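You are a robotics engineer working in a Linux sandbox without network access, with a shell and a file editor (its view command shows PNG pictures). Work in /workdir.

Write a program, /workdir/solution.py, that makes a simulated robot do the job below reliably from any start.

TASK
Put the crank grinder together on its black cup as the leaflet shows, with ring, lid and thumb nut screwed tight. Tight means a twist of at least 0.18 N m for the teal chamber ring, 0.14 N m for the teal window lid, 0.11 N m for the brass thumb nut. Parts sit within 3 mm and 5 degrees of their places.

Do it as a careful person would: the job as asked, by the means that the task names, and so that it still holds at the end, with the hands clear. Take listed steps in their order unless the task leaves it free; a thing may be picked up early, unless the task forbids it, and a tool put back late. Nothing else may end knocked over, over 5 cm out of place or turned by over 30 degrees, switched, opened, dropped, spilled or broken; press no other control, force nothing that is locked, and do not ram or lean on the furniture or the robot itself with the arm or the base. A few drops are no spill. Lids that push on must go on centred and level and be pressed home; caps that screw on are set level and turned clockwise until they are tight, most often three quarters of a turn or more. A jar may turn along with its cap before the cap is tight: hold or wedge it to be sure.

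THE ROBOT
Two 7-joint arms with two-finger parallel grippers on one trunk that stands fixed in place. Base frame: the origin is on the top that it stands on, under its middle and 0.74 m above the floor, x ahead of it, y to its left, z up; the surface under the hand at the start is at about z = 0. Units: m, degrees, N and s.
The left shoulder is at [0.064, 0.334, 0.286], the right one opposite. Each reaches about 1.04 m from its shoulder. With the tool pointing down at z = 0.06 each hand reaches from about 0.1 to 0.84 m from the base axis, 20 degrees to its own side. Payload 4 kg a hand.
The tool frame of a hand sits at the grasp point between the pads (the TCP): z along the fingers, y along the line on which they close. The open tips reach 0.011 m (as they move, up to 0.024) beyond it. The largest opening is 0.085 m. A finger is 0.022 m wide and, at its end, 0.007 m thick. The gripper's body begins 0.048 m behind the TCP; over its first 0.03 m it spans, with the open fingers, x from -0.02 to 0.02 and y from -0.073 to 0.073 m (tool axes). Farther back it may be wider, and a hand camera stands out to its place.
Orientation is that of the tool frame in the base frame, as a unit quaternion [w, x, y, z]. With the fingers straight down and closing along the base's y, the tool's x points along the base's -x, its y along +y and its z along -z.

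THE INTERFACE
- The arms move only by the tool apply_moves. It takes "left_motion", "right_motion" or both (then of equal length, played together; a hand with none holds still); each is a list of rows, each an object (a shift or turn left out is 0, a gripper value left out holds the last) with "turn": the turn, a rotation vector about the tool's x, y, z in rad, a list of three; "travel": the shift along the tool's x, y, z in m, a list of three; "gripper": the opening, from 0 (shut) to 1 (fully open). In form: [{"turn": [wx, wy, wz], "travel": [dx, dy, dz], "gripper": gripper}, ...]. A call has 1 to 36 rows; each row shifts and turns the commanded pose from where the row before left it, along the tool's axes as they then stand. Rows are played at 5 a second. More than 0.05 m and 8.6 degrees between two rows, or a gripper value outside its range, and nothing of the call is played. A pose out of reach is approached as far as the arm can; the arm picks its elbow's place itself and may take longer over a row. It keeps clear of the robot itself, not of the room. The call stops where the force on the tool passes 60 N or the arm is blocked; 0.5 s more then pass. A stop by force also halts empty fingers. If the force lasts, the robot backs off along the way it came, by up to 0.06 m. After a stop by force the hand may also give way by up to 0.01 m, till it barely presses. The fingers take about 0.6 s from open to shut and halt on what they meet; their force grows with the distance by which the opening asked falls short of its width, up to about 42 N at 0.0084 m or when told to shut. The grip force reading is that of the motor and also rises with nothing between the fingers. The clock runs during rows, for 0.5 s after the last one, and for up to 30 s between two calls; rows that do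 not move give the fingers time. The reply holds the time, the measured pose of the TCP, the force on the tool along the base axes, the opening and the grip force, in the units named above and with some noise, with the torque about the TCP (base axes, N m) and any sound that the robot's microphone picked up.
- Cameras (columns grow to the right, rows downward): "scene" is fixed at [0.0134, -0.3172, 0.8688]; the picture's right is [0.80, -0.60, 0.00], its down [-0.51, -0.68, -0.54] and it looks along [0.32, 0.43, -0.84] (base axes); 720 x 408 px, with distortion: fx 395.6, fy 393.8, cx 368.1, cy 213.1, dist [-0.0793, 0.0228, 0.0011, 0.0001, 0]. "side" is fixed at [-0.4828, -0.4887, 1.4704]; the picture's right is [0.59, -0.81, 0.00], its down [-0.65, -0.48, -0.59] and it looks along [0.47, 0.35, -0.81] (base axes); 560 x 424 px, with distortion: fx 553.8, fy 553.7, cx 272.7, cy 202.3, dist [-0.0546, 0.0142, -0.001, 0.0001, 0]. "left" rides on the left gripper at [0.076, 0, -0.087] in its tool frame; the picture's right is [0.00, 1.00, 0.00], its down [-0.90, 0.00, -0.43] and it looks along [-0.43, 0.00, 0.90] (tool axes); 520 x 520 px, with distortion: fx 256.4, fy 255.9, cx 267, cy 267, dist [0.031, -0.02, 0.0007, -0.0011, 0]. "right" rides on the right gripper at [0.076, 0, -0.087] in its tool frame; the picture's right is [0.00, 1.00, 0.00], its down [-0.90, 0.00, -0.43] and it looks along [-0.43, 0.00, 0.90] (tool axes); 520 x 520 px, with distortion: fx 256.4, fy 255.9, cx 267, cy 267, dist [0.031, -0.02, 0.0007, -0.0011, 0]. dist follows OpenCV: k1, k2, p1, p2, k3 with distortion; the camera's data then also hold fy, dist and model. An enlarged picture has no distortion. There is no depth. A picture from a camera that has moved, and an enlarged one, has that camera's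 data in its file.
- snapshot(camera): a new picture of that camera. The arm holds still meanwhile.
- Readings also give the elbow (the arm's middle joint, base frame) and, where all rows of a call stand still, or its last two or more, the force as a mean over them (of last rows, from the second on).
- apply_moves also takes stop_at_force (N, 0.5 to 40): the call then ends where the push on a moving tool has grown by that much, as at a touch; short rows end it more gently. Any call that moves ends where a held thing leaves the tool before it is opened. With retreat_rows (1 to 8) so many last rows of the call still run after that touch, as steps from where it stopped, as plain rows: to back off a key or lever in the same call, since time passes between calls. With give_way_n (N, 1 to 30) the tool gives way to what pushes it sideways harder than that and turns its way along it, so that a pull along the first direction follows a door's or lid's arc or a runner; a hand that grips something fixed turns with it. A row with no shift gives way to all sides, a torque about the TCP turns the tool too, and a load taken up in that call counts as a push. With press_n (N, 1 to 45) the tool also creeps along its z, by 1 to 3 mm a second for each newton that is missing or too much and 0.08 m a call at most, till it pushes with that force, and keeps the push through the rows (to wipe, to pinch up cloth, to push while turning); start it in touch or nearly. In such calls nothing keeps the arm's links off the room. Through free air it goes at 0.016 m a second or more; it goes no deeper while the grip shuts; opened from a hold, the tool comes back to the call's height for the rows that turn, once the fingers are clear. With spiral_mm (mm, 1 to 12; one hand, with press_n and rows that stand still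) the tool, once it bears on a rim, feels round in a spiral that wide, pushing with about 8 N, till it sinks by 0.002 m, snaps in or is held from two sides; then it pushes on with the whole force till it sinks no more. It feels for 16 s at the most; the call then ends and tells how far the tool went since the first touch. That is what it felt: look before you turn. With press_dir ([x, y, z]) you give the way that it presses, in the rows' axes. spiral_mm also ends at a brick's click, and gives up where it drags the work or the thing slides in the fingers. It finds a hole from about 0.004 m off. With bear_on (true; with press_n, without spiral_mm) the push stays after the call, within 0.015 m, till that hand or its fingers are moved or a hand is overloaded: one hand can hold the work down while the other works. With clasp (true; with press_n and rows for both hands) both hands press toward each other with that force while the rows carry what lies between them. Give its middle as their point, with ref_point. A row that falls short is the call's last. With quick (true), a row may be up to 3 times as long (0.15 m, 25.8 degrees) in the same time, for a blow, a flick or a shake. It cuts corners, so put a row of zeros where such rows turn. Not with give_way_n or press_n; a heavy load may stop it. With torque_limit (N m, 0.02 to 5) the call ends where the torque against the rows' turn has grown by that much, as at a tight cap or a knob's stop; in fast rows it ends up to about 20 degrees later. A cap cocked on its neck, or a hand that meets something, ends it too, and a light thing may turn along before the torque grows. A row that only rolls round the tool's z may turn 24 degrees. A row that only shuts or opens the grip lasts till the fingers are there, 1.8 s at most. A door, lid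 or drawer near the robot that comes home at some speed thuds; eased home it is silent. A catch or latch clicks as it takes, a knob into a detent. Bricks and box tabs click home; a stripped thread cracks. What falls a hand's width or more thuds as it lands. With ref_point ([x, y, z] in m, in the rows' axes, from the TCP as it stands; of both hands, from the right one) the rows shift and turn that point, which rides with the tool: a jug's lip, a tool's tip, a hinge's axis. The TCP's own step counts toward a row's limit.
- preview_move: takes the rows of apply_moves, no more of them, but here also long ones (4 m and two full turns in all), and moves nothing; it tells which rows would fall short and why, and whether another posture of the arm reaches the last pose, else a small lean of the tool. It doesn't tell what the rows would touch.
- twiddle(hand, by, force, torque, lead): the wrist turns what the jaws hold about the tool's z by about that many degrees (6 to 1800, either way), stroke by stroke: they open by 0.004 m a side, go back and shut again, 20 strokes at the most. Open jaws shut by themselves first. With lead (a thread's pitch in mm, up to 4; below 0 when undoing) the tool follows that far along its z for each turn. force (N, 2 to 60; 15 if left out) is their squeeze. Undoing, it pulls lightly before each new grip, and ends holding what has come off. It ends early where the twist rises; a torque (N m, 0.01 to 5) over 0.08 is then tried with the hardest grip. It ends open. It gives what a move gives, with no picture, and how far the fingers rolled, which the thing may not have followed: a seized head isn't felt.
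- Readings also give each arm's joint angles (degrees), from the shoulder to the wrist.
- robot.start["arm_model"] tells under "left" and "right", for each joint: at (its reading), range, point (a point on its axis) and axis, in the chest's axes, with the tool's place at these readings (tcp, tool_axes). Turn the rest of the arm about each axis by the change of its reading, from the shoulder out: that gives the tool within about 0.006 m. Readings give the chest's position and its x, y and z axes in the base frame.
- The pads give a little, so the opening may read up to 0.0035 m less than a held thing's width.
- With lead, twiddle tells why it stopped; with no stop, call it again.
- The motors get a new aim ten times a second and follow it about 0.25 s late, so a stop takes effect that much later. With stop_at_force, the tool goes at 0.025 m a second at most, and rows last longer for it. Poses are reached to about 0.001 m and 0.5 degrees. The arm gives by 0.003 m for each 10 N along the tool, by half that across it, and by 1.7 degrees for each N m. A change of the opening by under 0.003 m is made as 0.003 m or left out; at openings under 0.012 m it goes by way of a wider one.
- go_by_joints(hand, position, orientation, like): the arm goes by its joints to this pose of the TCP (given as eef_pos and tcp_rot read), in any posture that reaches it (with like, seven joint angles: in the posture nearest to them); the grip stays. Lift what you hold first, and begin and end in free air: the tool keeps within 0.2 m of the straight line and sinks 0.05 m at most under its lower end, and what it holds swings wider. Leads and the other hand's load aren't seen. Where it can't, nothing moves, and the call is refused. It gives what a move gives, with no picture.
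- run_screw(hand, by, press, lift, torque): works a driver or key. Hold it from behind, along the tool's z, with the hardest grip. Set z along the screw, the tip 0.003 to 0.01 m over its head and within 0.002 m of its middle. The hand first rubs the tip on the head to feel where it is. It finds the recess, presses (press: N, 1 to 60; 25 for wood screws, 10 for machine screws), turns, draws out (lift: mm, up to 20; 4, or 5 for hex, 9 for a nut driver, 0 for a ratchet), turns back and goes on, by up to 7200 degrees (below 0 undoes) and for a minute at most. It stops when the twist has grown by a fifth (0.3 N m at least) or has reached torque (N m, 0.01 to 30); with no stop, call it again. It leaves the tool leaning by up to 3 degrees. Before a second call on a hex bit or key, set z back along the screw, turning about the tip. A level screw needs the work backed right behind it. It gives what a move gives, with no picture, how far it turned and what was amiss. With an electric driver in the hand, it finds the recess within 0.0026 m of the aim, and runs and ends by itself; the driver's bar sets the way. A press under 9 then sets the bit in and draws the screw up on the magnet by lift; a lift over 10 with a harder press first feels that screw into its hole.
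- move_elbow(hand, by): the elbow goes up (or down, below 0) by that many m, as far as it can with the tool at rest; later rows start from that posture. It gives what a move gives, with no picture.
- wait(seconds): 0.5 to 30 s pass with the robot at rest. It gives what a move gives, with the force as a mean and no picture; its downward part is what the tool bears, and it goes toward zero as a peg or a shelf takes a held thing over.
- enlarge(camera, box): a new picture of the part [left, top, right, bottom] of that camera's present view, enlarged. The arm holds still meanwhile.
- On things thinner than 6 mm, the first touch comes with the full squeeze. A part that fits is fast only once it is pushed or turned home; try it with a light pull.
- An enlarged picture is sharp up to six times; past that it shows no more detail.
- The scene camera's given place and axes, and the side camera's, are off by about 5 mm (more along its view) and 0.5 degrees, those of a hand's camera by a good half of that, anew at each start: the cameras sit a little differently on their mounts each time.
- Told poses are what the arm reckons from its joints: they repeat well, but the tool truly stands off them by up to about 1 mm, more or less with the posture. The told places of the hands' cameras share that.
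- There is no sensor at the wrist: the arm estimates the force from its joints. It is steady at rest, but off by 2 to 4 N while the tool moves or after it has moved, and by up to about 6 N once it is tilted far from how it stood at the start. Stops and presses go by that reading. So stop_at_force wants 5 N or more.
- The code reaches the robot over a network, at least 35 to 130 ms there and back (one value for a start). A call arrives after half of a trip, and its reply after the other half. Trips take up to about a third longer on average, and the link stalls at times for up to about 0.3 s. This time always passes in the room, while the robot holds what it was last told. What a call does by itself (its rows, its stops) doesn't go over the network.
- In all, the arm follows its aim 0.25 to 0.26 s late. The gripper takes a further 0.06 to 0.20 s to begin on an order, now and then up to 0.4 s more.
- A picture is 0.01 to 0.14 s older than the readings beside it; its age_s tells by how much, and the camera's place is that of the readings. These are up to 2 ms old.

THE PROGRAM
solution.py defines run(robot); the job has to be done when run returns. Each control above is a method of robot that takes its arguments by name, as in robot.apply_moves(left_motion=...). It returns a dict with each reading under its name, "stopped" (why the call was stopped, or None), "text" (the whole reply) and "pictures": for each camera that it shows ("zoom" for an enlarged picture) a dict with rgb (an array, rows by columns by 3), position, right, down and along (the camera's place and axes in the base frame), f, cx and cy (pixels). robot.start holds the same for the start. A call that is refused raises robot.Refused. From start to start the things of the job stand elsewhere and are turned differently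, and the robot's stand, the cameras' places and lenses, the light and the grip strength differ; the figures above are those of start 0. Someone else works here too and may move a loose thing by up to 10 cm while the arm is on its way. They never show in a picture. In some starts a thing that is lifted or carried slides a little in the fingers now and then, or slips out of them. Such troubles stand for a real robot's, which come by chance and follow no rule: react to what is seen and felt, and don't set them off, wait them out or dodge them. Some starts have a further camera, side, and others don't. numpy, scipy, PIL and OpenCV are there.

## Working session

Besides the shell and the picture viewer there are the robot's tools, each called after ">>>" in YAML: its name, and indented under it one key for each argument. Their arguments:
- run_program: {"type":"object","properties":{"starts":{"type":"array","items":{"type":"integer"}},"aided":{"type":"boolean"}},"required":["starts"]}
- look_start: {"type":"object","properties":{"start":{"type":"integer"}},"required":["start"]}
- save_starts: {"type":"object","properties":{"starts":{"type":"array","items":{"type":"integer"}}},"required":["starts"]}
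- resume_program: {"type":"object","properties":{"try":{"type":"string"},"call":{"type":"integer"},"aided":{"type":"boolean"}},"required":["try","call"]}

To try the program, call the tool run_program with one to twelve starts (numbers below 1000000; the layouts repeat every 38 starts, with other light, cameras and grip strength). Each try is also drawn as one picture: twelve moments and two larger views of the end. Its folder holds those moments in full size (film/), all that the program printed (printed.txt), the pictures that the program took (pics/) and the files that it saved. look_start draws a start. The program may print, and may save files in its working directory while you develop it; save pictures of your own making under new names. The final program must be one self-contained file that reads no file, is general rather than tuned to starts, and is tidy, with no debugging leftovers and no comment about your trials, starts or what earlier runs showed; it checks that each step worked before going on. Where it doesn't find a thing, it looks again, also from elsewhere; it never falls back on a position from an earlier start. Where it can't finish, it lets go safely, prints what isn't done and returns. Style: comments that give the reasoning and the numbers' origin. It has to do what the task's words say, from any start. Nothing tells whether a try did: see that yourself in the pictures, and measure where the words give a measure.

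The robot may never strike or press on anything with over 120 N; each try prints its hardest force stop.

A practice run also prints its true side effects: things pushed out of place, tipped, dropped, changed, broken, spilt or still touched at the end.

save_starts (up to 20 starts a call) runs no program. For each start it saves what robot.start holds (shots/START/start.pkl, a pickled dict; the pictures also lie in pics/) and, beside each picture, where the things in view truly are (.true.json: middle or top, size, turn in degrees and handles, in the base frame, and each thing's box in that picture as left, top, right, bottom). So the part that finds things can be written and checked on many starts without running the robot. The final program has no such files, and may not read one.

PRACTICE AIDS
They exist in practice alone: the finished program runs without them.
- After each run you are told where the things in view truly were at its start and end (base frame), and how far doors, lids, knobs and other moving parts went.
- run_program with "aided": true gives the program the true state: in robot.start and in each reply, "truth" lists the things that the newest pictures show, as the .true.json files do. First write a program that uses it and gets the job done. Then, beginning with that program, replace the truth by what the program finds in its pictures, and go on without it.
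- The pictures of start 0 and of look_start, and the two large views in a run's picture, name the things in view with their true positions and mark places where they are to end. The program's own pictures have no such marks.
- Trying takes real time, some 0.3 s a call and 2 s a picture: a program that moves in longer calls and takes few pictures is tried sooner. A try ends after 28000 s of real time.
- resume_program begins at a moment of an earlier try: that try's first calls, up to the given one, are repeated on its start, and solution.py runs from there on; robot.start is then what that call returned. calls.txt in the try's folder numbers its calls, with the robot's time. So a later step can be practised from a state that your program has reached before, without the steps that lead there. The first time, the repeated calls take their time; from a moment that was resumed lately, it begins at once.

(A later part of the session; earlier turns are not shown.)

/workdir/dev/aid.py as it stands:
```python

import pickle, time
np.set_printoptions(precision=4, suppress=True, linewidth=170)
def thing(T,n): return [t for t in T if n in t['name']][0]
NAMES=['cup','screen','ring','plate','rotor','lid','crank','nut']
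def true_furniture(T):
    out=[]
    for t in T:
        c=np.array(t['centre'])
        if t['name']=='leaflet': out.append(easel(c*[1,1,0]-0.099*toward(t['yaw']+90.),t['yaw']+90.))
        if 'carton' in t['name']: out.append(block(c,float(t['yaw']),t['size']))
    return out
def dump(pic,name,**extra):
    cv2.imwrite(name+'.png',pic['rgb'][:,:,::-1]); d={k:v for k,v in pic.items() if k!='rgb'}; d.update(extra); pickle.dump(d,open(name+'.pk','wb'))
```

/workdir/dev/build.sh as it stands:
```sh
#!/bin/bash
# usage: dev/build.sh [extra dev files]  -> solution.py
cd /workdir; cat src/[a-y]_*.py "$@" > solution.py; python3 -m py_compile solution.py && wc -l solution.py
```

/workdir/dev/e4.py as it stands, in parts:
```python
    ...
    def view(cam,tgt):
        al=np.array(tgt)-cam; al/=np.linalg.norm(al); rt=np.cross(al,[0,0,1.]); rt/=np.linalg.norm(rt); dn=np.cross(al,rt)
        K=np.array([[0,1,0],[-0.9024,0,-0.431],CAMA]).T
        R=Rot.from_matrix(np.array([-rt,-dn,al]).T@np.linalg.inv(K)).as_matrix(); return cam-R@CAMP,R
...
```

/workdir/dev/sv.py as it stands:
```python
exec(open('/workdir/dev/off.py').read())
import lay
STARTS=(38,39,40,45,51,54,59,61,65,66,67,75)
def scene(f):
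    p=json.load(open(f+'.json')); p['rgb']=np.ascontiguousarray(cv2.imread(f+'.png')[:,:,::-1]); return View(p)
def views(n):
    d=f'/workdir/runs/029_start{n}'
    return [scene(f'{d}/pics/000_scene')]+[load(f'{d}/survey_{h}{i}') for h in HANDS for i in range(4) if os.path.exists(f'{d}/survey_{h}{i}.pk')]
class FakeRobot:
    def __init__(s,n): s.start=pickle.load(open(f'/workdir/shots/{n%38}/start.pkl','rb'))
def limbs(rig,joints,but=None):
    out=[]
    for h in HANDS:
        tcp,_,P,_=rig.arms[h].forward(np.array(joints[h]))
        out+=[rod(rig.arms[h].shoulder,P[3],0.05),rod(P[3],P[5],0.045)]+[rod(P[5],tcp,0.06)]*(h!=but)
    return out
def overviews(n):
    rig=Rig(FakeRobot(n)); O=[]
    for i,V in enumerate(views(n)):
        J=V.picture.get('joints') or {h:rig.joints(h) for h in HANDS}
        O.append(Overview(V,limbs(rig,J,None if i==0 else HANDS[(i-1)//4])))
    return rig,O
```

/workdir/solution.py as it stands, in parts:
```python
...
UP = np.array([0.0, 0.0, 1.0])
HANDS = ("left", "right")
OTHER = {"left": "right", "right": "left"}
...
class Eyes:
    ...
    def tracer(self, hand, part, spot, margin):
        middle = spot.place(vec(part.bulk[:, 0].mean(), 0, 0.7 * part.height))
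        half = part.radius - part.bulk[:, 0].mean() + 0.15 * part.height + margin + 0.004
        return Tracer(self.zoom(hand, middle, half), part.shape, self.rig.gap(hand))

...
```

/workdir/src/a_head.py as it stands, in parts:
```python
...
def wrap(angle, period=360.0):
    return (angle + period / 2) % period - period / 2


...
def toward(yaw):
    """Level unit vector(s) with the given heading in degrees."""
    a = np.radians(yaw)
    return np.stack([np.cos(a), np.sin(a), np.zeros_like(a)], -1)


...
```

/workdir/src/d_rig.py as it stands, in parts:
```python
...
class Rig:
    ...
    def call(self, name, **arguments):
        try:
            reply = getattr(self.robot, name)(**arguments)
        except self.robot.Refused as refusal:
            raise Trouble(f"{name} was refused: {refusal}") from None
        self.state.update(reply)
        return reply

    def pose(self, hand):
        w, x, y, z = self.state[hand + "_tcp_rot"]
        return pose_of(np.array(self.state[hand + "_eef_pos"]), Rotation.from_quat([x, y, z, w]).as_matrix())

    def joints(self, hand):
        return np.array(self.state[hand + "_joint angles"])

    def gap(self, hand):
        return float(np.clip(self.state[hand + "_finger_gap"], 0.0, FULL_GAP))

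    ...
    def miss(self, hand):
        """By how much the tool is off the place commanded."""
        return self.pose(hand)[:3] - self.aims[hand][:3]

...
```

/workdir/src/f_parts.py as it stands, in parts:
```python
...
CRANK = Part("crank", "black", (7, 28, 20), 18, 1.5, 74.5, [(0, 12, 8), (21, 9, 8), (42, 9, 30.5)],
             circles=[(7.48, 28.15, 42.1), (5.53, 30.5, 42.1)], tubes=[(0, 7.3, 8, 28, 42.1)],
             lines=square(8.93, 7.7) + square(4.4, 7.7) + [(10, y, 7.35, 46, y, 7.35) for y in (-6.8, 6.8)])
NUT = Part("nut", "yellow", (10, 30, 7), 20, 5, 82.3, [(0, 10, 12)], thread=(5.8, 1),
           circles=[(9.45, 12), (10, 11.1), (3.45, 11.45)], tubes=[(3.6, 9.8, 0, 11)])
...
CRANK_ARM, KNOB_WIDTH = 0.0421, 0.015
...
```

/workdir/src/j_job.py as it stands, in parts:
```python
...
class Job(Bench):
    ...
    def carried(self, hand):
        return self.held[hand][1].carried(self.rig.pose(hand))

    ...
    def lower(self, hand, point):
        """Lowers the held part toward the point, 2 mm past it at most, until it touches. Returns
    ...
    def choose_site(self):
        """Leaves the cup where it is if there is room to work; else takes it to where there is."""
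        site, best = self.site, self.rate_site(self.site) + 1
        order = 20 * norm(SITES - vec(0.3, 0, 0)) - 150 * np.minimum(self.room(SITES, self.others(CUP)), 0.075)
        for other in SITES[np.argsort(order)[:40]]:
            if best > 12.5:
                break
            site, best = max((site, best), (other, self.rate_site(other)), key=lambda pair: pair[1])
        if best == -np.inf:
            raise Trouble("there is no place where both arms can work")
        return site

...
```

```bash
        """For each yaw the poses beside the stack (low, and high with the camera over the stack),
        over it and on it."""
        part, inside = self.held[hand]
        top = max(self.spots[other].point[2] + other.height for other in self.built) + 0.012
        top, aside = max(top, OVERHEAD), CRANK_ARM * (part is CRANK)
        rows = []
        for yaw in self.bearing(hand) + np.arange(HALF_STROKE, -HALF_STROKE - 1, -20):
            rows.append([inside.level(self.site + height * UP - back * toward(yaw), yaw)
                         for height, back in ((OVERHEAD, 0.08 + aside), (top, 0.08 + aside), (top, 0.07), (top, 0), (part.seat, 0))])
        return np.array(rows)

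    def fetch(self, part):
        """Picks the part so that a hand can put it on upright; if need be by way of a free place."""
        for _ in range(3):
            hand = self.pick(part)
            if self.held[hand][1].carried(pose_at(self.site, 0.0)).tilt < 8:
                return hand
            self.put_aside(hand)
        raise Trouble(f"the {part.name} can't be taken upright")

    def put_on(self, part):
        rig, hand = self.rig, self.fetch(part)
        poses = self.deliveries(hand)
        # A thread gets the longest first stroke from the first of the yaws.
        row = self.go([hand], poses[:, :4], part.width + 0.014, self.built, -0.05 * np.arange(len(poses)))[1]
        rig.glide(hand, polyline([turned(pose, self.site, 0.0) for pose in poses[row, :3]] , 0.015) + vec(0, 0, 0, 0, 0, 0))
        for _ in range(4):
            fit = self.see_stack(hand)
            self.regard(hand)
            inside, yaw, top = self.held[hand][1], rig.aims[hand][3], self.carried(hand).point[2]
            top = max(top, max(self.spots[other].point[2] + other.height for other in self.built) + 0.01)
            aside = rig.aims[hand].copy()
            if part is CRANK:
                yaw += wrap(self.shaft_yaw(fit) - inside.carried(inside.level(self.site, yaw)).yaw, 90.0)
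            rig.line(hand, inside.level(self.site + top * UP, yaw), 0.015)
            rig.line(hand, shifted(inside.level(self.site + (top - 0.007) * UP, yaw), -rig.miss(hand) * LEVEL), 0.004)
            if self.lower(hand, self.site + (part.seat + part.thread) * UP) < 0.002:
                break
            rig.shift(hand, (top - self.carried(hand).point[2]) * UP, 0.005)
            rig.line(hand, aside, 0.015)
        else:
            raise Trouble(f"the {part.name} does not go on")
        self.spots[part] = self.carried(hand)
        self.built.append(part)
        if part.thread:
            self.turn(hand, -HALF_STROKE - wrap(rig.aims[hand][3] - self.bearing(hand)))
        self.release(hand)
        if not part.thread:
            self.rise(hand)
            self.check(hand, part)
        return hand

    def see_top(self, hand, part):
        """Measures the place, height and tilt of a part on the stack."""
        spot = self.spots[part]
        if part is CRANK:
            # Until the nut holds it, the crank hangs toward its knob by some 7 degrees.
            guesses = [guess for yaw in np.arange(0, 360, 6.0) for guess in
                       standing(self.site + part.seat * UP, yaw).variants(turns=np.outer([0, 7], toward(yaw + 90)))]
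        else:
            guesses = standing(self.site + part.seat * UP).variants(np.arange(-0.002, part.thread + 0.0041, 0.002))
        fit = self.eyes.fit(hand, part, guesses, 0.004, leeway(part, 0.003, 0.03))
        if fit.support < SEEN - 0.15 * (part is CRANK):
            raise Trouble(f"the {part.name} is not seen on the stack")
        return fit.spot

    def check(self, hand, part):
        spot = self.see_top(hand, part)
        if abs(spot.point[2] - part.seat) > 0.002 or spot.tilt > (12 if part is CRANK else 4):
            raise Trouble(f"the {part.name} does not sit home")
        self.spots[part] = standing(self.site + part.seat * UP, spot.yaw)

    # ------------------------------------------------------------ screwing

    def turn(self, hand, angle, press=PRESS):
        """Turns the held part about its own axis while pressing it down."""
        rig, axis = self.rig, self.carried(hand).point
        pressed = shifted(rig.aims[hand], -press * UP)
        angles = np.linspace(0, angle, int(abs(angle) / 8) + 2)
        stopped = rig.glide(hand, [turned(pressed, axis, step) for step in angles])
        rig.relax(hand)
        if stopped:
            raise Trouble(f"turning was stopped: {stopped}")

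    def roll_to(self, hand, yaw):
        """Rolls the open, upright hand to the yaw, the way round that the wrist allows."""
        rig = self.rig
        rig.line(hand, pose_at(rig.aims[hand][:3], rig.aims[hand][3]))
        angle = wrap(yaw - self.bearing(hand)) - wrap(rig.aims[hand][3] - self.bearing(hand))
        count = int(abs(angle) / 20) + 1
        rig.play(hand, [{"turn": [0.0, 0.0, -np.radians(angle) / count]}] * count)

    def take_top(self, hand, part, lift=0.0):
        """Shuts the fingers, which stand round or over the top part, on it. Returns its height."""
        rig = self.rig
        guesses = standing(self.site + (lift + part.seat) * UP).variants(np.arange(-0.002, part.thread + 0.0041, 0.002))
        fit = self.eyes.fit(hand, part, guesses, 0.005, leeway(part, 0.003))
        if fit.support < SEEN:
            raise Trouble(f"the {part.name} is not seen on the stack")
        self.record(part, fit.spot)
        rig.set_gap(hand, part.width + 0.014)
        goal = self.grasp(part, fit.spot, rig.aims[hand][3], 0.0)
        rig.line(hand, np.r_[goal[:2], rig.aims[hand][2], goal[3:]])
        rig.line(hand, goal, 0.008)
        rig.set_gap(hand, SHUT)
        if not self.grips(hand, part.width):
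            raise Trouble(f"the fingers missed the {part.name}")
        self.held[hand] = part, fit.spot.within(rig.pose(hand))
        return fit.spot.point[2] - lift - part.seat

    def run_down(self, hand, part):
        """Screws with one hand until the part sinks no more. The table's friction holds the stack
        against a free thread, and lets it turn along once the part is seated."""
        lead, heights = part.pitch * 2 * HALF_STROKE / 360, [np.inf, np.inf]
        for _ in range(int(part.thread / lead) + 5):
            self.roll_to(hand, self.bearing(hand) + HALF_STROKE)
            heights.append(self.take_top(hand, part))
            self.turn(hand, -2 * HALF_STROKE)
            self.release(hand)
            if heights[-1] < 0.3 * lead or heights[-3] - heights[-1] < 0.5 * lead:
                break
        self.rise(hand)
        if heights[-1] > part.thread - 0.001:
            raise Trouble(f"the {part.name}'s thread does not catch")

    def take_stations(self, part):
        """Brings the holder up to the stack from the side and the turner over it, with its camera
        away from the holder. Returns them and the holder's grip."""
        self.refresh()
        poses, bonus = self.holds(part, self.site)
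        gap = KNOB_WIDTH + 0.025 if part is NUT else FULL_GAP
        holder, row = self.go(HANDS, poses, gap, self.others(*self.built), bonus)
        self.rig.set_gap(holder, gap)
        grip, turner = poses[row, 1], OTHER[holder]
        top = max(self.spots[other].point[2] + other.height for other in self.built)
        hover = pose_at(self.site + (top + 0.03) * UP, grip[3] + 40)
        self.go([turner], hover[None, None], FULL_GAP, self.spots, alone=False)
        return holder, turner, grip

    def twist(self, holder):
        """The clockwise twist on the holder about the stack's axis, as far as its readings show."""
        force, torque = (np.array(self.rig.state[holder + name]) for name in ("_wrist_force", "_torque"))
        return -torque[2] - np.cross(self.rig.pose(holder)[:3] - self.site, force)[2]

    def tighten(self, part):
        """Tightens the ring against the cup or the lid against the ring, with the stack lifted."""
        rig = self.rig
        holder, turner, grip = self.take_stations(part)
        # The pads are 22 mm broad: at these heights on the stack they touch the one part below.
        pad = 0.002 if part is RING else 0.03
        lift = (grip[:3] + (reach(CUP.width) - 0.01) * axes_of(grip)[:, 2])[2] - pad
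        self.take_top(turner, part)
        rig.shift(turner, lift * UP, 0.008)
        spot = self.regard(turner)
        self.record(part, standing(spot.point))
        lift = spot.point[2] - part.seat
        rig.line(holder, grip_pose(self.site + (lift + pad) * UP, grip[3], 80, CUP.width, 0.01), 0.01)
        rig.set_gap(holder, SHUT)
        if not self.grips(holder, CUP.width):
            raise Trouble("the holding hand missed the stack")
        for stroke in range(6):
            if stroke:
                self.release(turner)
                self.roll_to(turner, grip[3] + 40)
                self.take_top(turner, part, lift)
            if self.wind(turner, holder, 80, 3, 0.36) >= 0.36:
                break
        else:
            raise Trouble(f"the {part.name} does not get tight")
        rig.set_gap(holder, FULL_GAP)
        rig.line(holder, backed(rig.aims[holder], 0.06), 0.015)
        self.regard(turner)
        rig.line(turner, self.held[turner][1].level(self.site + (part.seat + 0.008) * UP, rig.aims[turner][3]), 0.008)
        self.lower(turner, self.site + part.seat * UP)
        self.release(turner)
        self.rise(turner)
        self.check(turner, part)
        self.park(turner)
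        self.park(holder)

    def wind(self, turner, holder, sweep, piece, enough):
        """Turns clockwise piece by piece until the holder feels enough twist; returns the most it felt."""
        rig, axis = self.rig, self.carried(turner).point
        rig.call("wait", seconds=0.5)
        start, most = self.twist(holder), 0.0
        for _ in range(int(sweep / piece)):
            rig.glide(turner, [turned(rig.aims[turner], axis, -piece * share) for share in (0.5, 1)])
            most = max(most, self.twist(holder) - start)
            if most >= enough:
                break
        return most

    def tighten_nut(self):
        rig = self.rig
        holder, turner, grip = self.take_stations(NUT)
        # The seated nut takes the crank along, so it serves to bring the knob round to the holder.
        for _ in range(5):
            self.see_stack(turner)
            self.spots[CRANK] = standing(self.site + CRANK.seat * UP, self.see_top(turner, CRANK).yaw)
            ahead = (self.spots[CRANK].yaw - grip[3] - 180 + 10) % 360 - 10
            if ahead < 10:
                break
            self.roll_to(turner, self.bearing(turner) + min(ahead / 2, HALF_STROKE))
            self.take_top(turner, NUT)
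            self.turn(turner, -min(ahead, 2 * HALF_STROKE))
            self.release(turner)
            self.rise(turner)
        else:
            raise Trouble("the knob does not come round")
        yaw = self.spots[CRANK].yaw + 180
        grip = grip_pose(self.site + 0.0945 * UP - CRANK_ARM * toward(yaw), yaw, 85, KNOB_WIDTH, 0.01)
        rig.line(holder, backed(grip, 0.035), 0.01)
        rig.line(holder, grip, 0.007)
        rig.set_gap(holder, SHUT)
        if not self.grips(holder, KNOB_WIDTH):
            raise Trouble("the holding hand missed the knob")
        most = 0.0
        for stroke in range(4):
            self.roll_to(turner, yaw + 22)
            self.take_top(turner, NUT)
            if not stroke:
                rig.shift(turner, -0.005 * UP)
                for angle in (-14, 5.3):
                    rig.glide(holder, [turned(rig.aims[holder], self.site, angle * share) for share in np.linspace(0, 1, 6)[1:]])
                yaw -= 8.7
                rig.set_gap(holder, KNOB_WIDTH + 0.004)
            most = max(most, self.wind(turner, holder, 45, 5, 0.24))
            rig.relax(turner)
            self.release(turner)
            if most >= 0.24:
                break
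        rig.set_gap(holder, KNOB_WIDTH + 0.025)
        rig.line(holder, backed(rig.aims[holder], 0.06), 0.015)
        self.rise(turner)
        self.check(turner, NUT)
        self.check(turner, CRANK)
        self.park(turner)
        self.park(holder)
        if most < 0.13:
            raise Trouble("the nut does not get tight")

    def assemble(self):
        self.explore()
        self.place_cup()
        for part in ORDER[1:]:
            hand = self.put_on(part)
            if part.thread:
                self.run_down(hand, part)
                self.tighten_nut() if part is NUT else self.tighten(part)


def run(robot):
    try:
        Job(robot).assemble()
        print("The grinder is assembled.")
    except Trouble as trouble:
        print(f"Not done: {trouble}.")
E
python3 - <<'E'
p='/workdir/src/j_job.py'; s=open(p).read()
s=s.replace("""        rig.glide(hand, polyline([turned(pose, self.site, 0.0) for pose in poses[row, :3]] , 0.015) + vec(0, 0, 0, 0, 0, 0))
""","""        rig.glide(hand, polyline(poses[row, :3], 0.015))
""")
open(p,'w').write(s)
E
cat > dev/t_plan.py <<'E'
exec(open('/workdir/dev/sv.py').read())
def job(n):
    J=Job(FakeRobot(n)); T=lay.truth(n); J.furniture=true_furniture(T)
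    for p in ORDER:
        t=[t for t in T if p.name in t['name']]
        if t: t=t[0]; J.spots[p]=standing(np.array(t['centre'])*LEVEL-(0.0205*toward(t['yaw']) if p is CRANK else 0),t['yaw'] if p is CRANK else 0.)
    return J
if __name__=='__main__':
  for n in ([int(a) for a in sys.argv[1:]] or range(38)):
    J=job(n); t0=time.time(); s=f'{n} '
    if CUP not in J.spots: print(n,'no cup'); continue
    site=J.choose_site(); s+=f'cup {J.site[:2].round(2)} {J.rate_site(J.site):.1f} -> {site[:2].round(2)} {J.rate_site(site):.1f} ({time.time()-t0:.1f}s)'
    for p in ORDER:
        if p not in J.spots: s+=f' {p.name}:?'; continue
        if p is not CUP: J.spots[CUP]=standing(site); J.built=[q for q in ORDER[:ORDER.index(p)]]
        for q in J.built: J.spots[q]=standing(site+q.seat*UP)
        ways,poses,bonus=J.grasps(p,J.spots[p]); m=np.array([J.rig.rate(h,poses,p.width+.018,J.obstacles(J.others(p))) for h in HANDS]); tot=m+bonus; i,j=np.unravel_index(tot.argmax(),m.shape)
        if ways[j,1] or tot[i,j]<9: s+=f' {p.name}:{"LR"[i]}{ways[j,1]:.0f}/{m[i,j]:.1f}/{tot[i,j]:.1f}'
    print(s)
E
python3 dev/t_plan.py
```

```text
0 cup [0.35 0.24] 5.9 -> [0.16 0.1 ] 10.5 (3.1s) nut:R0/10.0/7.3
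1 cup [0.2  0.23] -inf -> [ 0.4 -0. ] 9.6 (3.7s) rotor:R-12/13.8/5.3
2 cup [0.13 0.06] -inf -> [ 0.26 -0.06] 4.9 (3.1s) screen:R-24/12.4/2.4
3 cup [0.16 0.24] -inf -> [ 0.22 -0.08] 10.5 (3.4s)
4 cup [ 0.42 -0.1 ] 10.3 -> [ 0.42 -0.1 ] 10.3 (3.1s)
5 cup [ 0.38 -0.18] 8.9 -> [ 0.38 -0.18] 8.9 (3.0s)
6 cup [0.52 0.26] -inf -> [0.34 0.06] 7.6 (3.1s)
7 cup [ 0.42 -0.23] 9.7 -> [ 0.42 -0.23] 9.7 (3.1s) ring:L-12/15.0/6.5
8 cup [0.22 0.03] -inf -> [ 0.34 -0.06] 7.6 (3.1s)
9 cup [ 0.2  -0.01] -inf -> [ 0.22 -0.1 ] 11.2 (3.1s)
10 cup [0.33 0.13] 1.1 -> [ 0.38 -0.08] 8.5 (3.2s)
11 cup [ 0.5  -0.15] 10.6 -> [ 0.5  -0.15] 10.6 (3.1s)
12 cup [ 0.42 -0.02] 9.7 -> [ 0.42 -0.02] 9.7 (3.1s)
13 cup [0.16 0.26] -inf -> [ 0.22 -0.1 ] 11.2 (3.0s) cup:R0/6.8/6.8 screen:R12/15.0/6.5
14 cup [ 0.39 -0.22] 9.5 -> [ 0.22 -0.08] 10.5 (3.3s)
15 cup [0.31 0.15] -inf -> [ 0.18 -0.1 ] 10.8 (2.8s) screen:R12/15.0/6.5
16 cup [0.35 0.24] 4.0 -> [ 0.22 -0.12] 10.9 (2.9s) lid:R-36/14.9/3.4 crank:L0/-inf/-inf
17 cup [ 0.38 -0.14] 9.9 -> [ 0.38 -0.14] 9.9 (3.0s) rotor:R12/15.0/6.5
18 cup [0.36 0.06] 7.3 -> [0.36 0.06] 8.6 (2.9s)
19 cup [0.2  0.24] -inf -> [0.34 0.16] 7.8 (2.9s)
20 cup [ 0.45 -0.04] 8.8 -> [ 0.45 -0.04] 8.8 (3.0s)
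21 cup [0.32 0.22] -inf -> [0.2  0.08] 9.9 (3.0s) screen:R-36/14.4/2.9
22 cup [0.19 0.11] 10.6 -> [0.19 0.11] 10.6 (3.1s)
23 cup [0.36 0.25] 5.1 -> [ 0.22 -0.12] 10.9 (3.0s) lid:R12/15.0/6.5 crank:L-24/4.9/-5.1
24 cup [0.44 0.11] 9.0 -> [ 0.22 -0.08] 10.5 (3.1s) crank:R0/8.5/8.5
25 cup [0.28 0.  ] -inf -> [ 0.22 -0.08] 10.5 (3.0s)
26 cup [0.4  0.01] 9.8 -> [0.4  0.01] 9.8 (3.0s)
27 cup [0.3  0.19] 7.7 -> [0.3  0.19] 7.7 (3.3s) rotor:R-12/11.7/3.2 crank:L-24/9.1/-0.9 nut:L-12/13.6/5.1
28 cup [ 0.34 -0.1 ] 7.2 -> [0.44 0.02] 9.8 (3.2s) screen:R-24/12.6/2.6 nut:R-12/9.2/0.7
29 cup [ 0.11 -0.  ] -inf -> [0.42 0.04] 10.2 (3.0s) cup:L-24/14.6/4.6 ring:L24/13.5/3.5 nut:R-36/13.2/1.7
30 cup [ 0.49 -0.02] 10.9 -> [ 0.49 -0.02] 10.9 (3.0s)
31 cup [0.43 0.14] 9.1 -> [0.43 0.14] 9.1 (3.0s)
32 cup [ 0.23 -0.33] -inf -> [ 0.22 -0.08] 10.5 (2.8s)
33 cup [0.32 0.03] 1.1 -> [0.42 0.08] 9.7 (3.0s)
34 cup [0.11 0.21] -inf -> [0.36 0.14] 9.1 (2.9s)
35 cup [0.39 0.25] 8.3 -> [ 0.22 -0.1 ] 11.2 (3.0s) screen:R-12/13.0/4.5
36 cup [ 0.42 -0.01] 9.9 -> [ 0.42 -0.01] 9.9 (3.1s)
37 cup [ 0.28 -0.18] 4.1 -> [ 0.22 -0.1 ] 11.2 (3.0s)
```

```bash
cd /workdir && sed -i 's/            if best > 12.5:/            if best > 9.5:/' src/j_job.py && cat > dev/hook.py <<'E'

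import traceback, os
JOB=[None]; K=[0]; TRUTH={}
def log(*a):
    j=JOB[0]; print(f"[{j.rig.state['time_s']:.0f}]" if j else '',*a,flush=True)
def mm(v): return np.round(np.array(v)*1000,1)
def tr(*names):
    return ' '.join(f"{n}{tuple(TRUTH[n]['centre'])}y{TRUTH[n]['yaw']:.0f}t{TRUTH[n]['tilt']}z{TRUTH[n]['foot_top_z'][0]}" for n in names if n in TRUTH)
def wrapm(cls,name,before=None,after=None):
    f=getattr(cls,name)
    def g(self,*a,**k):
        if before: before(self,*a,**k)
        r=f(self,*a,**k)
        if after: after(r,self,*a,**k)
        return r
    setattr(cls,name,g)
def nm(a): return [getattr(x,'name',None) or (np.round(x,3).tolist() if isinstance(x,(np.ndarray,float)) and np.size(x)<7 else x if isinstance(x,(str,int)) else '.') for x in a]
NCALL=[0]
def _call(r,s,name,**k):
    NCALL[0]+=1
    for t in r.get('truth') or []:
        for n in NAMES:
            if t['name'].endswith(n) or (n=='screen' and 'screen' in t['name']) or (n=='plate' and 'plate' in t['name']): TRUTH[n]=t
    if r.get('stopped'): log('   stopped:',r['stopped'][:110])
    for l in r.get('text','').split('\n'):
        if 'sound' in l.lower() or 'thud' in l or 'click' in l or 'crack' in l: log('   SOUND',l[:120])
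wrapm(Rig,'call',after=_call)
def _fit(r,s,hand,part,guesses,*a):
    K[0]+=1; v=r.tracer.view; im=v.rgb[:,:,::-1].copy(); n=f'v{K[0]:03d}_{part.name}'
    dump(v.picture,n,pose=v.tool,mount=s.mounts.get(hand),gap=r.tracer.gap,spot=tuple(r.spot),guesses=[tuple(g) for g in guesses],part=part.name,args=a)
    t=TRUTH.get(part.name); e=''
    if t: e=f" true-err {mm(r.spot.point-(np.array(t['centre'])*LEVEL-(0.0205*toward(t['yaw']) if part is CRANK else 0)+t['foot_top_z'][0]*UP))} t{t['tilt']}"+(f" dyaw {wrap(r.spot.yaw-t['yaw']):.1f}" if part is CRANK else '')
    log(f' fit {n} {hand[0]} su {r.support:.2f} at {mm(r.spot.point)} tilt {r.spot.tilt:.1f}'+e)
wrapm(Eyes,'fit',after=_fit)
wrapm(Eyes,'calibrate',after=lambda r,s,h,f:log('mount',h,mm(s.mounts[h])))
def _init(r,s,robot): JOB[0]=s
wrapm(Bench,'__init__',after=_init)
def _ov(r,s,hand):
    K[0]+=1; dump(r.view.picture,f'v{K[0]:03d}_wide',pose=r.view.tool,mount=s.eyes.mounts.get(hand),joints={h:s.rig.joints(h) for h in HANDS},hand=hand)
wrapm(Bench,'overview',after=_ov)
def state(s,name):
    pickle.dump(dict(spots={p.name:tuple(v) for p,v in s.spots.items()},built=[p.name for p in s.built],held={h:(p.name,tuple(v)) for h,(p,v) in s.held.items()},mounts=s.eyes.mounts,aims=s.rig.aims,furn=FURN,
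        first={h:({k:v for k,v in f.picture.items() if k!='rgb'},f.tool) for h,f in s.eyes.first.items()},call=NCALL[0]),open(f'state_{NCALL[0]}_{name}.pk','wb'))
FURN={}
_fl,_fc=find_leaflet,find_cartons
def find_leaflet(o): r=_fl(o); FURN['leaflet']=r; log('leaflet',r); return r
def find_cartons(o,f): r=_fc(o,f); FURN['cartons']=r; log('cartons',[(c[:2].round(3).tolist(),round(y),np.round(z[:2],2).tolist()) for c,y,z in r]); return r
for n in ('place_cup','put_on','run_down','tighten','tighten_nut'):
    if hasattr(Job,n): wrapm(Job,n,before=lambda s,*a,n=n,**k:(log('##',n,nm(a),'call',NCALL[0]),state(s,n+''.join('_'+x.name for x in a if hasattr(x,'name')))))
for n in ('pick','put_aside','locate','recover'):
    if hasattr(Job,n): wrapm(Job,n,before=lambda s,*a,n=n,**k:log('#',n,nm(a)))
wrapm(Job,'choose_site',after=lambda r,s:log('site',r,'cup',s.site))
wrapm(Bench,'go',after=lambda r,s,*a,**k:log('  go',r[0],np.round(s.rig.pose(r[0]),3),'q',s.rig.joints(r[0]).round().astype(int),'miss',mm(s.rig.miss(r[0]))))
wrapm(Job,'lower',before=lambda s,h,p:log('  lower from',mm(s.carried(h).point-p),'miss',mm(s.rig.miss(h))),after=lambda r,s,h,p:log('  lowered',mm(s.carried(h).point-p),'F',s.rig.state[h+'_wrist_force']))
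wrapm(Job,'grips',after=lambda r,s,h,w:log('  gap',h,mm(s.rig.gap(h)),'N',s.rig.state[h+'_grip_force'],r,'miss',mm(s.rig.miss(h))))
wrapm(Job,'take_top',after=lambda r,s,h,p,*a:log('  top height',mm(r),tr(p.name,'cup') if p is not NUT else tr('nut','crank','rotor')))
TW=[]
def _tw(r,s,h): o=OTHER[h]; TW.append((r,s.rig.state[o+'_torque'][2],np.cross(toward(s.rig.pose(h)[3]),s.rig.state[h+'_wrist_force'])[2]*CRANK_ARM,s.rig.gap(o),s.rig.gap(h)))
wrapm(Job,'twist',after=_tw)
def _wind(r,s,t,h,*a):
    w=np.array(TW); TW.clear(); log('  wind',round(r,3),'\n     holder',(w[1:,0]-w[0,0]).round(2).tolist(),'\n     turner',(w[1:,1]-w[0,1]).round(2).tolist(),'\n     gaps',mm(w[:,3]).tolist(),mm(w[[0,-1],4]).tolist())
    if s.held[t][0] is NUT: print('     byforce',(w[1:,2]-w[0,2]).round(2).tolist())
    if 'truth' in s.rig.robot.start: s.rig.call('snapshot',camera='scene'); s.rig.call('snapshot',camera=t); log('  truth',tr('cup','ring','lid') if s.held[t][0] is not NUT else tr('nut','crank','rotor'))
wrapm(Job,'wind',after=_wind)
_run=run
def run(robot):
    t0=time.time()
    try: _run(robot)
    except Exception: traceback.print_exc(file=__import__('sys').stdout)
    log('END calls',NCALL[0],'real',round(time.time()-t0),'cpu',round(time.process_time()))
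E
dev/build.sh dev/aid.py dev/hook.py
```

```text
1694 solution.py
```

>>> run_program:
  starts: [4]
  aided: true

```text
start 4: the program ran to its end; ended at 570 s after 344 calls; force stops 0; side effects: none; picture: runs/030_start4/film.png
truly, at the start (base frame, m): black catch cup middle [0.415, -0.105, 0.011], turned -65.0 degrees; gold sifting screen middle [0.531, 0.26, 0.006], turned -34.0 degrees; red toothed plate middle [0.439, -0.29, 0.008], turned -92.0 degrees; purple rotor middle [0.214, 0.134, 0.021], turned 147.0 degrees; grinder crank middle [0.42, 0.067, 0.015], turned 21.0 degrees; teal chamber ring middle [0.42, -0.008, 0.017], turned -93.0 degrees; teal window lid middle [0.436, 0.239, 0.011], turned -13.0 degrees; brass thumb nut middle [0.376, 0.167, 0.006], turned -44.0 degrees; stock carton middle [0.4, -0.47, 0.045], turned -87.0 degrees; leaflet middle [0.699, 0.03, 0.133], turned -90.0 degrees
truly, at the end (base frame, m): black catch cup middle [0.416, -0.105, 0.011], turned 40.0 degrees; gold sifting screen middle [0.416, -0.105, 0.023], turned 163.0 degrees; red toothed plate middle [0.417, -0.105, 0.053], turned -9.0 degrees; purple rotor middle [0.417, -0.105, 0.073], turned 84.0 degrees; grinder crank middle [0.42, 0.067, 0.015], turned 21.0 degrees; teal chamber ring middle [0.416, -0.105, 0.033], turned 62.0 degrees; teal window lid middle [0.416, -0.105, 0.056], turned -58.0 degrees; brass thumb nut middle [0.376, 0.167, 0.006], turned -44.0 degrees; stock carton middle [0.4, -0.47, 0.045], turned -87.0 degrees; stock carton middle [0.4, 0.53, 0.045], turned -93.0 degrees
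299  0.115 -0.114 -0.115] q [ -4  13 -21  94   5  74 -19] miss [ 1.7  0.2 -1.4]
[415]   go left [ 0.43   0.153  0.112  0.115 -0.229 -0.115] q [ 11  30 -20 109  14  43 -39] miss [ 2.8  0.1 -0.7]
[415]  fit v054_lid l su 0.88 at [427.6 153.5  -0.1] tilt 0.0 true-err [-0.4 -0.5 -0.1] t0
[424]   go right [ 0.427  0.152  0.076  0.115  0.    -0.344] q [ 40  56 -27  67  25  63 -68] miss [-0.3 -1.   0.3]
[424]  fit v055_lid r su 0.92 at [427.7 153.4  -0.5] tilt 0.0 true-err [-0.3 -0.6 -0.5] t0
[431]   gap right 55.0 N 25.6 True miss [-0.8 -1.4  0.5]
[438]   go right [  0.488  -0.14    0.075 152.706  -0.057   0.25 ] q [-12  57 -64  99  57  64  82] miss [-0.  -0.6 -0.2]
[440]  fit v056_rotor r su 0.93 at [ 416.7 -104.2   52.9] tilt 0.0 true-err [-0.3 -0.2  0.9] t0
[440]  fit v057_lid r su 0.92 at [ 478.6 -136.6  105.9] tilt 0.4 true-err [ 0.6 -0.6 -0.1] t0
[443]   lower from [ 0.1 -0.5 51.6] miss [-0.9 -2.1  0. ]
[451]    stopped: stopped in row 36 (right hand): the force on the tool changed by as much as was asked; the commanded pose now 
[451]   lowered [ 1.1 -0.3  0.6] F [1.4, -0.9, -0.1]
[461] ## run_down ['right', 'lid'] call 285
[466]  fit v058_lid r su 0.86 at [ 417.6 -105.2   46.8] tilt 0.0 true-err [-0.4 -0.2 -0.2] t0
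[470]   gap right 56.0 N 25.7 True miss [-0.7  0.4  0.1]
[470]   top height 2.5 lid(0.417, -0.105, 0.058)y-119t0z0.047 cup(0.417, -0.105, 0.011)y-123t0z0.0
[486]  fit v059_lid r su 0.85 at [ 417.8 -104.8   45.9] tilt 0.0 true-err [-0.2 -0.8 -0.1] t0
[491]   gap right 55.0 N 26.0 True miss [-0.4 -0.4 -0. ]
[491]   top height 1.6 lid(0.417, -0.105, 0.057)y-39t0z0.046 cup(0.417, -0.105, 0.011)y-123t0z0.0
[507]  fit v060_lid r su 0.85 at [ 417.1 -105.    45.1] tilt 0.0 true-err [ 0.1 -0.   0.1] t0
[511]   gap right 56.0 N 26.2 True miss [-0.8  0.5  0.5]
[511]   top height 0.8 lid(0.417, -0.104, 0.056)y39t0z0.045 cup(0.417, -0.104, 0.011)y136t0z0.0
[528]  fit v061_lid r su 0.85 at [ 417.1 -105.4   44.7] tilt 0.0 true-err [ 0.1 -0.4 -0.3] t0
[532]   gap right 56.0 N 25.6 True miss [-0.5  0.5  0.2]
[532]   top height 0.4 lid(0.417, -0.105, 0.056)y128t0z0.045 cup(0.417, -0.105, 0.011)y-135t0z0.0
[548]  fit v062_lid r su 0.86 at [ 417.  -105.1   45.2] tilt 0.0 true-err [-0.  -0.1  0.2] t0
[553]   gap right 56.0 N 25.6 True miss [-0.1 -0.1  0.1]
[553]   top height 0.9 lid(0.417, -0.105, 0.056)y-143t0z0.045 cup(0.417, -0.105, 0.011)y-46t0z0.0
[566] ## tighten ['lid'] call 342
Not done: the right arm fell short (None).
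[570] END calls 344 real 794 cpu 33
```

```bash
cd /workdir
head -c 11000 runs/030_start4/printed.txt | cut -c1-210
```

```text
[46] leaflet (array([0.6  , 0.026, 0.   ]), np.float64(0.0), np.float64(32.81512326002121))
[46] cartons [([0.401, -0.47], -87, [0.13, 0.2]), ([0.397, 0.524], -3, [0.2, 0.13])]
[61]   go right [  0.422  -0.005   0.075 -57.998   0.     -0.   ] q [  35   40  -11   96   10   44 -108] miss [-0.3  0.  -0.3]
[61]  fit v009_lid r su 0.47 at [419.6  -7.9   0.2] tilt 0.0 true-err [ -16.4 -246.9    0.2] t0
Calibrating on the lid failed: this is not the lid.
[62]   go right [  0.423  -0.011   0.075 -58.566  -0.056  -0.1  ] q [  35   40  -10   97   10   44 -108] miss [ 0.2 -0.4  0.2]
[62]  fit v010_ring r su 0.81 at [419.3  -7.8  -5.9] tilt 0.0 true-err [-0.7  0.2 -5.9] t0
[67]   go right [ 0.37  -0.057  0.07  41.327 -0.067 -0.148] q [ 17  40 -36 111  35  41 -33] miss [-0.4 -0.5 -0.3]
[67]  fit v011_ring r su 0.79 at [420.5  -9.   -5.3] tilt 0.0 true-err [ 0.5 -1.  -5.3] t0
[69]   go right [ 0.423 -0.011  0.135 41.367 -0.107 -0.04 ] q [ 17  40 -40  93  29  58 -25] miss [ 0.1 -0.2  0.4]
[69]  fit v012_ring r su 0.84 at [420.5  -9.1  -6.3] tilt 0.0 true-err [ 0.5 -1.1 -6.3] t0
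[72]   go right [  0.422  -0.01    0.075 141.571   0.146   0.071] q [  8  55 -59  96  53  61  57] miss [-0.4 -0.  -0.1]
[72]  fit v013_ring r su 0.82 at [421.8  -7.7  -6.1] tilt 0.0 true-err [ 1.8  0.3 -6.1] t0
[72] mount right [ 1.4 -1.3 -5.5 -3.9 -4.7  3.4]
[91]   go left [   0.422   -0.006    0.074 -142.804    0.145   -0.072] q [ 20  47 -39  94  36  52  71] miss [-0.1 -0.6 -0.5]
[91]  fit v014_lid l su 0.48 at [418.1  -8.    7.7] tilt 0.0 true-err [ -17.9 -247.     7.7] t0
Calibrating on the lid failed: this is not the lid.
[93]   go left [   0.422   -0.01     0.075 -143.166    0.072   -0.217] q [ 20  47 -39  93  36  52  71] miss [-0.5  0.2 -0.4]
[93]  fit v015_ring l su 0.83 at [420.   -6.8  -0.8] tilt 0.0 true-err [-0.   1.2 -0.8] t0
[97]   go left [  0.371   0.037   0.07  -43.326  -0.149  -0.064] q [ 35  36 -12 108  11  37 -10] miss [-0.1 -0.2 -0.1]
[97]  fit v016_ring l su 0.78 at [419.4  -7.8  -1.2] tilt 0.0 true-err [-0.6  0.2 -1.2] t0
[99]   go left [  0.422  -0.01    0.134 -43.539   0.042   0.106] q [ 35  36 -14  90  10  54  -8] miss [-0.8  0.1 -0.6]
[99]  fit v017_ring l su 0.90 at [418.8  -7.7  -1.2] tilt 0.0 true-err [-1.2  0.3 -1.2] t0
[103]   go left [ 0.422 -0.01   0.074 56.873 -0.21   0.147] q [ 52  41  14  95 -13  46 -89] miss [-0.1  0.5 -0.5]
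[103]  fit v018_ring l su 0.82 at [420.6  -8.7  -0.9] tilt 0.0 true-err [ 0.6 -0.7 -0.9] t0
[103] mount left [ 0.1 -0.6 -1.4 -0.8  4.4  4.9]
[103] # locate ['cup', '.']
[106]   go left [ 0.415 -0.109  0.11  -0.115  0.114 -0.229] q [ 51  45   0  77   0  59 -51] miss [-0.2  0.4 -0.5]
[106]  fit v019_cup l su 0.84 at [ 415.2 -104.9   -0.4] tilt 0.0 true-err [ 0.2  0.1 -0.4] t0
[106] # locate ['screen', '.']
[111]   go left [ 0.531  0.258  0.108  0.     0.    -0.229] q [  8  35  -1  97   1  48 -10] miss [-0.5  0.2 -0.4]
[111]  fit v020_screen l su 0.84 at [531.3 260.3  -0.1] tilt 0.0 true-err [ 0.3  0.3 -0.1] t0
[111] # locate ['ring', '.']
[113]   go left [ 0.436  0.237  0.117 -0.     0.115 -0.344] q [ 13  26  -2 114   1  40 -15] miss [-0.4 -0.2 -0.1]
[113]  fit v021_ring l su 0.27 at [444.2 238.6   0.8] tilt 0.0 true-err [ 24.2 246.6   0.8] t0
[115]   go left [ 0.421 -0.011  0.117 -0.     0.344 -0.115] q [ 42  37  -1  92   1  51 -44] miss [-1.6 -0.5 -0.3]
[115]  fit v022_ring l su 0.87 at [420.1  -7.6  -0.3] tilt 0.0 true-err [ 0.1  0.4 -0.3] t0
[115] # locate ['plate', '.']
[126]   go right [ 0.44  -0.289  0.11  -0.115  0.115  0.229] q [ -8  28 -18 114  13  40 -18] miss [-0.5  0.5 -0.3]
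[126]  fit v023_plate r su 0.91 at [ 439.4 -290.1    0.3] tilt 0.0 true-err [ 0.4 -0.1  0.3] t0
[126] # locate ['rotor', '.']
[131]   go right [ 0.216  0.132  0.109 -0.115  0.115  0.114] q [ 60  38 -18  94  14  50 -83] miss [ 0.9 -0.3 -0.1]
[131]  fit v024_rotor r su 0.87 at [214.4 134.   -0. ] tilt 0.0 true-err [ 0.4  0.  -0. ] t0
[131] # locate ['lid', '.']
[142]   go left [0.436 0.237 0.112 0.    0.115 0.229] q [  5  27 -12 113   8  40 -22] miss [-0.4 -0.8 -1. ]
[142]  fit v025_lid l su 0.89 at [436.3 238.9  -0. ] tilt 0.0 true-err [ 0.3 -0.1 -0. ] t0
[142] # locate ['crank', '.']
[144]   go left [ 0.442  0.073  0.119  0.     0.    -0.115] q [ 26  33 -11  99   8  48 -41] miss [ 0.1  0.2 -0.7]
[144]  fit v026_crank l su 0.96 at [401.3  59.7  -0.1] tilt 0.0 true-err [ 0.5  0.  -0.1] t0 dyaw -0.3
[144] # locate ['nut', '.']
[147]   go left [ 0.376  0.166  0.107  0.115 -0.229 -0.229] q [ 19  24 -11 120   8  36 -35] miss [0.1 0.3 0.3]
[147]  fit v027_nut l su 0.88 at [375.4 167.    0. ] tilt 0.0 true-err [-0.6 -0.   0. ] t0
[147] ## place_cup [] call 99
[147] site [ 0.4152 -0.1049  0.    ] cup [ 0.4152 -0.1049  0.    ]
[147] ## put_on ['screen'] call 99
[147] # pick ['screen']
[150]   go left [ 0.532  0.26   0.077  0.    -0.115 -0.115] q [  1  39 -11  98  10  44 -17] miss [ 0.3 -0.2 -0. ]
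[150]  fit v028_screen l su 0.90 at [531.1 260.3  -0.1] tilt 0.0 true-err [ 0.1  0.3 -0.1] t0
[157]   gap left 48.3 N 25.6 True miss [ 0.8 -0.3  0.3]
[163]   go left [ 0.416 -0.185  0.075 89.028  0.403 -0.247] q [  63   56   16   62  -14   65 -136] miss [ 1.2  0.  -0.2]
[164]  fit v029_cup l su 0.85 at [ 415.2 -104.3   -0.3] tilt 0.0 true-err [ 0.2  0.7 -0.3] t0
[164]  fit v030_screen l su 0.98 at [ 415.5 -173.8   47.5] tilt 0.5 true-err [-0.5  1.2 -0.5] t0
[168]   lower from [-0.1 -0.2 22.5] miss [ 1.2 -0.3 -0.8]
[172]   lowered [ 0.5 -0.6 -0.5] F [2.3, 1.1, 5.0]
[175]  fit v031_screen l su 0.86 at [ 415.8 -105.3   17.3] tilt 0.3 true-err [-0.2  0.7  0.3] t0
[175] ## put_on ['ring'] call 119
[175] # pick ['ring']
[178]   go left [ 0.421 -0.008  0.076 40.133 -0.108 -0.039] q [ 44  40   2  95  -2  45 -82] miss [ 0.5 -0.6 -0.4]
[178]  fit v032_ring l su 0.88 at [420.2  -7.6  -0.2] tilt 0.0 true-err [ 0.2  0.4 -0.2] t0
[184]   gap left 56.0 N 25.3 True miss [ 0.6 -0.6 -0.4]
[188]   go left [ 0.416 -0.186  0.08  89.352 -0.081 -0.081] q [  62   55   16   62  -15   65 -136] miss [ 0.7 -0.8  0.4]
[189]  fit v033_screen l su 0.93 at [ 416.1 -105.6   17.1] tilt 0.0 true-err [0.1 0.4 0.1] t0
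[189]  fit v034_ring l su 0.80 at [ 415.3 -174.8   47.9] tilt 0.2 true-err [ 0.3  0.2 -0.1] t0
[192]   lower from [-0.   0.7 20.9] miss [ 0.7 -0.1 -0.4]
[196]    stopped: stopped in row 16 (left hand): the force on the tool changed by as much as was asked; the commanded pose now l
[196]   lowered [-0.2  0.4  0. ] F [2.9, 0.6, 2.2]
[207] ## run_down ['left', 'ring'] call 139
[212]  fit v035_ring l su 0.83 at [ 415.6 -105.2   18.1] tilt 0.0 true-err [-0.4  0.8  0.1] t0
[216]   gap left 55.0 N 25.0 True miss [-0.2  0.1 -0.3]
[216]   top height 1.9 ring(0.416, -0.106, 0.035)y36t0z0.018 cup(0.416, -0.106, 0.011)y-79t0z0.0
[232]  fit v036_ring l su 0.84 at [ 416.5 -104.7   16.8] tilt 0.0 true-err [-0.5  0.3 -0.2] t0
[237]   gap left 56.0 N 25.7 True miss [-0.5  0.2 -0.3]
[237]   top height 0.6 ring(0.416, -0.104, 0.034)y115t0z0.017 cup(0.416, -0.104, 0.011)y-91t0z0.0
[253]  fit v037_ring l su 0.82 at [ 414.9 -104.4   16. ] tilt 0.0 true-err [-0.1  0.6  0. ] t0
[258]   gap left 55.7 N 26.0 True miss [-0.2 -0.5  0.4]
[258]   top height -0.2 ring(0.415, -0.105, 0.033)y-163t0z0.016 cup(0.415, -0.105, 0.011)y174t0z0.0
[270] ## tighten ['ring'] call 174
[292]   go left [  0.39   -0.04    0.072 -69.874 -75.357 -27.414] q [  -2   81  -25  136 -129   77 -136] miss [-0.1  0.  -0.1]
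[297]   go right [  0.414  -0.105   0.078 -29.796  -0.14   -0.081] q [ 25  34 -11 110  10  38 -72] miss [-0.1 -0.5 -0.1]
[297]  fit v040_ring r su 0.93 at [ 415.2 -104.4   16.5] tilt 0.0 true-err [ 0.2 -0.4  0.5] t0
[303]   gap right 55.0 N 25.9 True miss [-0.9 -0.1 -0.8]
[303]   top height 0.3 ring(0.415, -0.104, 0.033)y-83t0z0.016 cup(0.415, -0.104, 0.011)y-104t0z0.0
[306]  fit v041_ring r su 0.84 at [ 416.  -104.4   74.9] tilt 0.1 true-err [ 1.  -0.4 -0.1] t0
[310]   gap left 54.7 N 26.2 True miss [ 0.2 -0.6 -0.1]
[312]   wind 0.723 
     holder [0.72] 
     turner [0.32] 
     gaps [55.0, 55.0] [54.7, 54.7]
[312]   truth cup(0.415, -0.104, 0.068)y-105t1z0.057 ring(0.415, -0.104, 0.091)y-86t1z0.074 lid(0.436, 0.239, 0.011)y-13t0z0.0
[315]  fit v042_ring r su 0.83 at [ 415.7 -104.1   74.3] tilt 0.6 true-err [ 0.7 -0.1  0.3] t1
[317]   lower from [-0.8 -0.2  7. ] miss [-0.9 -0.2 -1. ]
[319]    stopped: stopped in row 7 (right hand): the force on the tool changed by as much as was asked; the commanded pose now l
[319]   lowered [0.  0.1 0.6] F [0.7, -1.6, -1.0]
[323]  fit v043_ring r su 0.94 at [ 415.8 -104.1   16.3] tilt 0.2 true-err [ 0.8 -0.1  0.3] t0
[336] ## put_on ['plate'] call 212
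[336] # pick ['plate']
[340]   go right [   0.439   -0.29     0.078 -140.23    -0.294    0.138] q [  12   30    8  117   -6   34 -140] miss [-0.3  0.1  0.4]
[340]  fit v044_plate r su 0.95 at [ 439.7 -290.6    0.4] tilt 0.0 true-err [ 0.7 -0.6  0.4] t0
[347]   gap right 49.3 N 26.1 True miss [-0.8 -0.7  0.8]
[357]   go right [  0.486  -0.142   0.075 152.344  -0.086   0.611] q [-13  58 -66  99  58  65  80] miss [-0.4 -0.6 -0.7]
[359]  fit v045_ring r su 0.85 at [ 415.2 -104.5   16.3] tilt 0.0 true-err [ 0.2 -0.5  0.3] t0
[359]  fit v046_plate r su 0.92 at [ 477.  -138.7   61. ] tilt 0.4 true-err [ 0.  -0.7  0. ] t1
[362]   lower from [-0.2 -0.4  8.1] miss [-1.  -0.2 -0.6]
[364]   lowered [ 0.8 -0.4 -0.1] F [0.0, -2.2, 4.2]
[368]  fit v047_plate r su 0.92 at [ 416.3 -104.4   45.5] tilt 0.2 true-err [ 0.3 -0.4  0.5] t0
[368] ## put_on ['rotor'] call 233
[368] # pick ['rotor']
[374]   go right [ 0.216  0.135  0.08  -0.458 -0.114  0.23 ] q [ 55  43 -26  94  23  48 -91] miss [ 1.1  0.7 -0.3]
[374]  fit v048_rotor r su 0.88 at [214.5 134.1  -0.2] tilt 0.0 true-err [ 0.5  0.1 -0.2] t0
[380]   gap right 11.5 N 25.9 True miss [ 0.2  0.5 -0.9]
[387]   go right [  0.487  -0.142   0.084 152.233  -0.111   0.027] q [-12  56 -65  99  57  65  81] miss [-0.7 -0.2 -1.6]
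[388]  fit v049_plate r su 0.92 at [ 416.3 -104.    45.3] tilt 0.0 true-err [0.3 0.  0.3] t0
[388]  fit v050_rotor r su 0.80 at [ 478.1 -137.7   71.7] tilt 0.7 true-err [ 0.1  0.3 -0.3] t0
[392]   lower from [-0.7  0.7 11.1] miss [-0.5 -0.1 -1.1]
[394]    stopped: stopped in row 10 (right hand): the force on the tool changed by as much as was asked; the commanded pose now 
[394]   lowered [ 0.8  0.2 -0.1] F [1.1, -1.0, -0.1]
[398]  fit v051_rotor r su 0.89 at [ 416.9 -104.4   52.7] tilt 0.2 true-err [-0.1 -0.4  0.7] t0
[398] ## put_on ['lid'] call 253
[398] # pick ['lid']
[404]   go right [ 0.434  0.238  0.077  0.229  0.115 -0.229] q [ 49  66 -25  42  24  76 -66] miss [-1.9 -0.7  0.6]
[404]  fit v052_lid r su 0.05 at [435.4 234.9   0. ] tilt 0.0 true-err [ 5.4 53.9  0. ] t0
[404] # locate ['lid']
[412]   go left [ 0.438  0.239  0.299  0.115 -0.114 -0.115] q [ -4  13 -21  94   5  74 -19] miss [ 1.7  0.2 -1.4]
[415]   go left [ 0.43   0.153  0.112  0.115 -0.229 -0.115] q [ 11  30 -20 109  14  43 -39] miss [ 2.8  0.1 -0.7]
[415]  fit v054_lid l su 0.88 at [427.6 153.5  -0.1] tilt 0.0 true-err [-0.4 -0.5 -0.1] t0
[424]   go right [ 0.427  0.1
```

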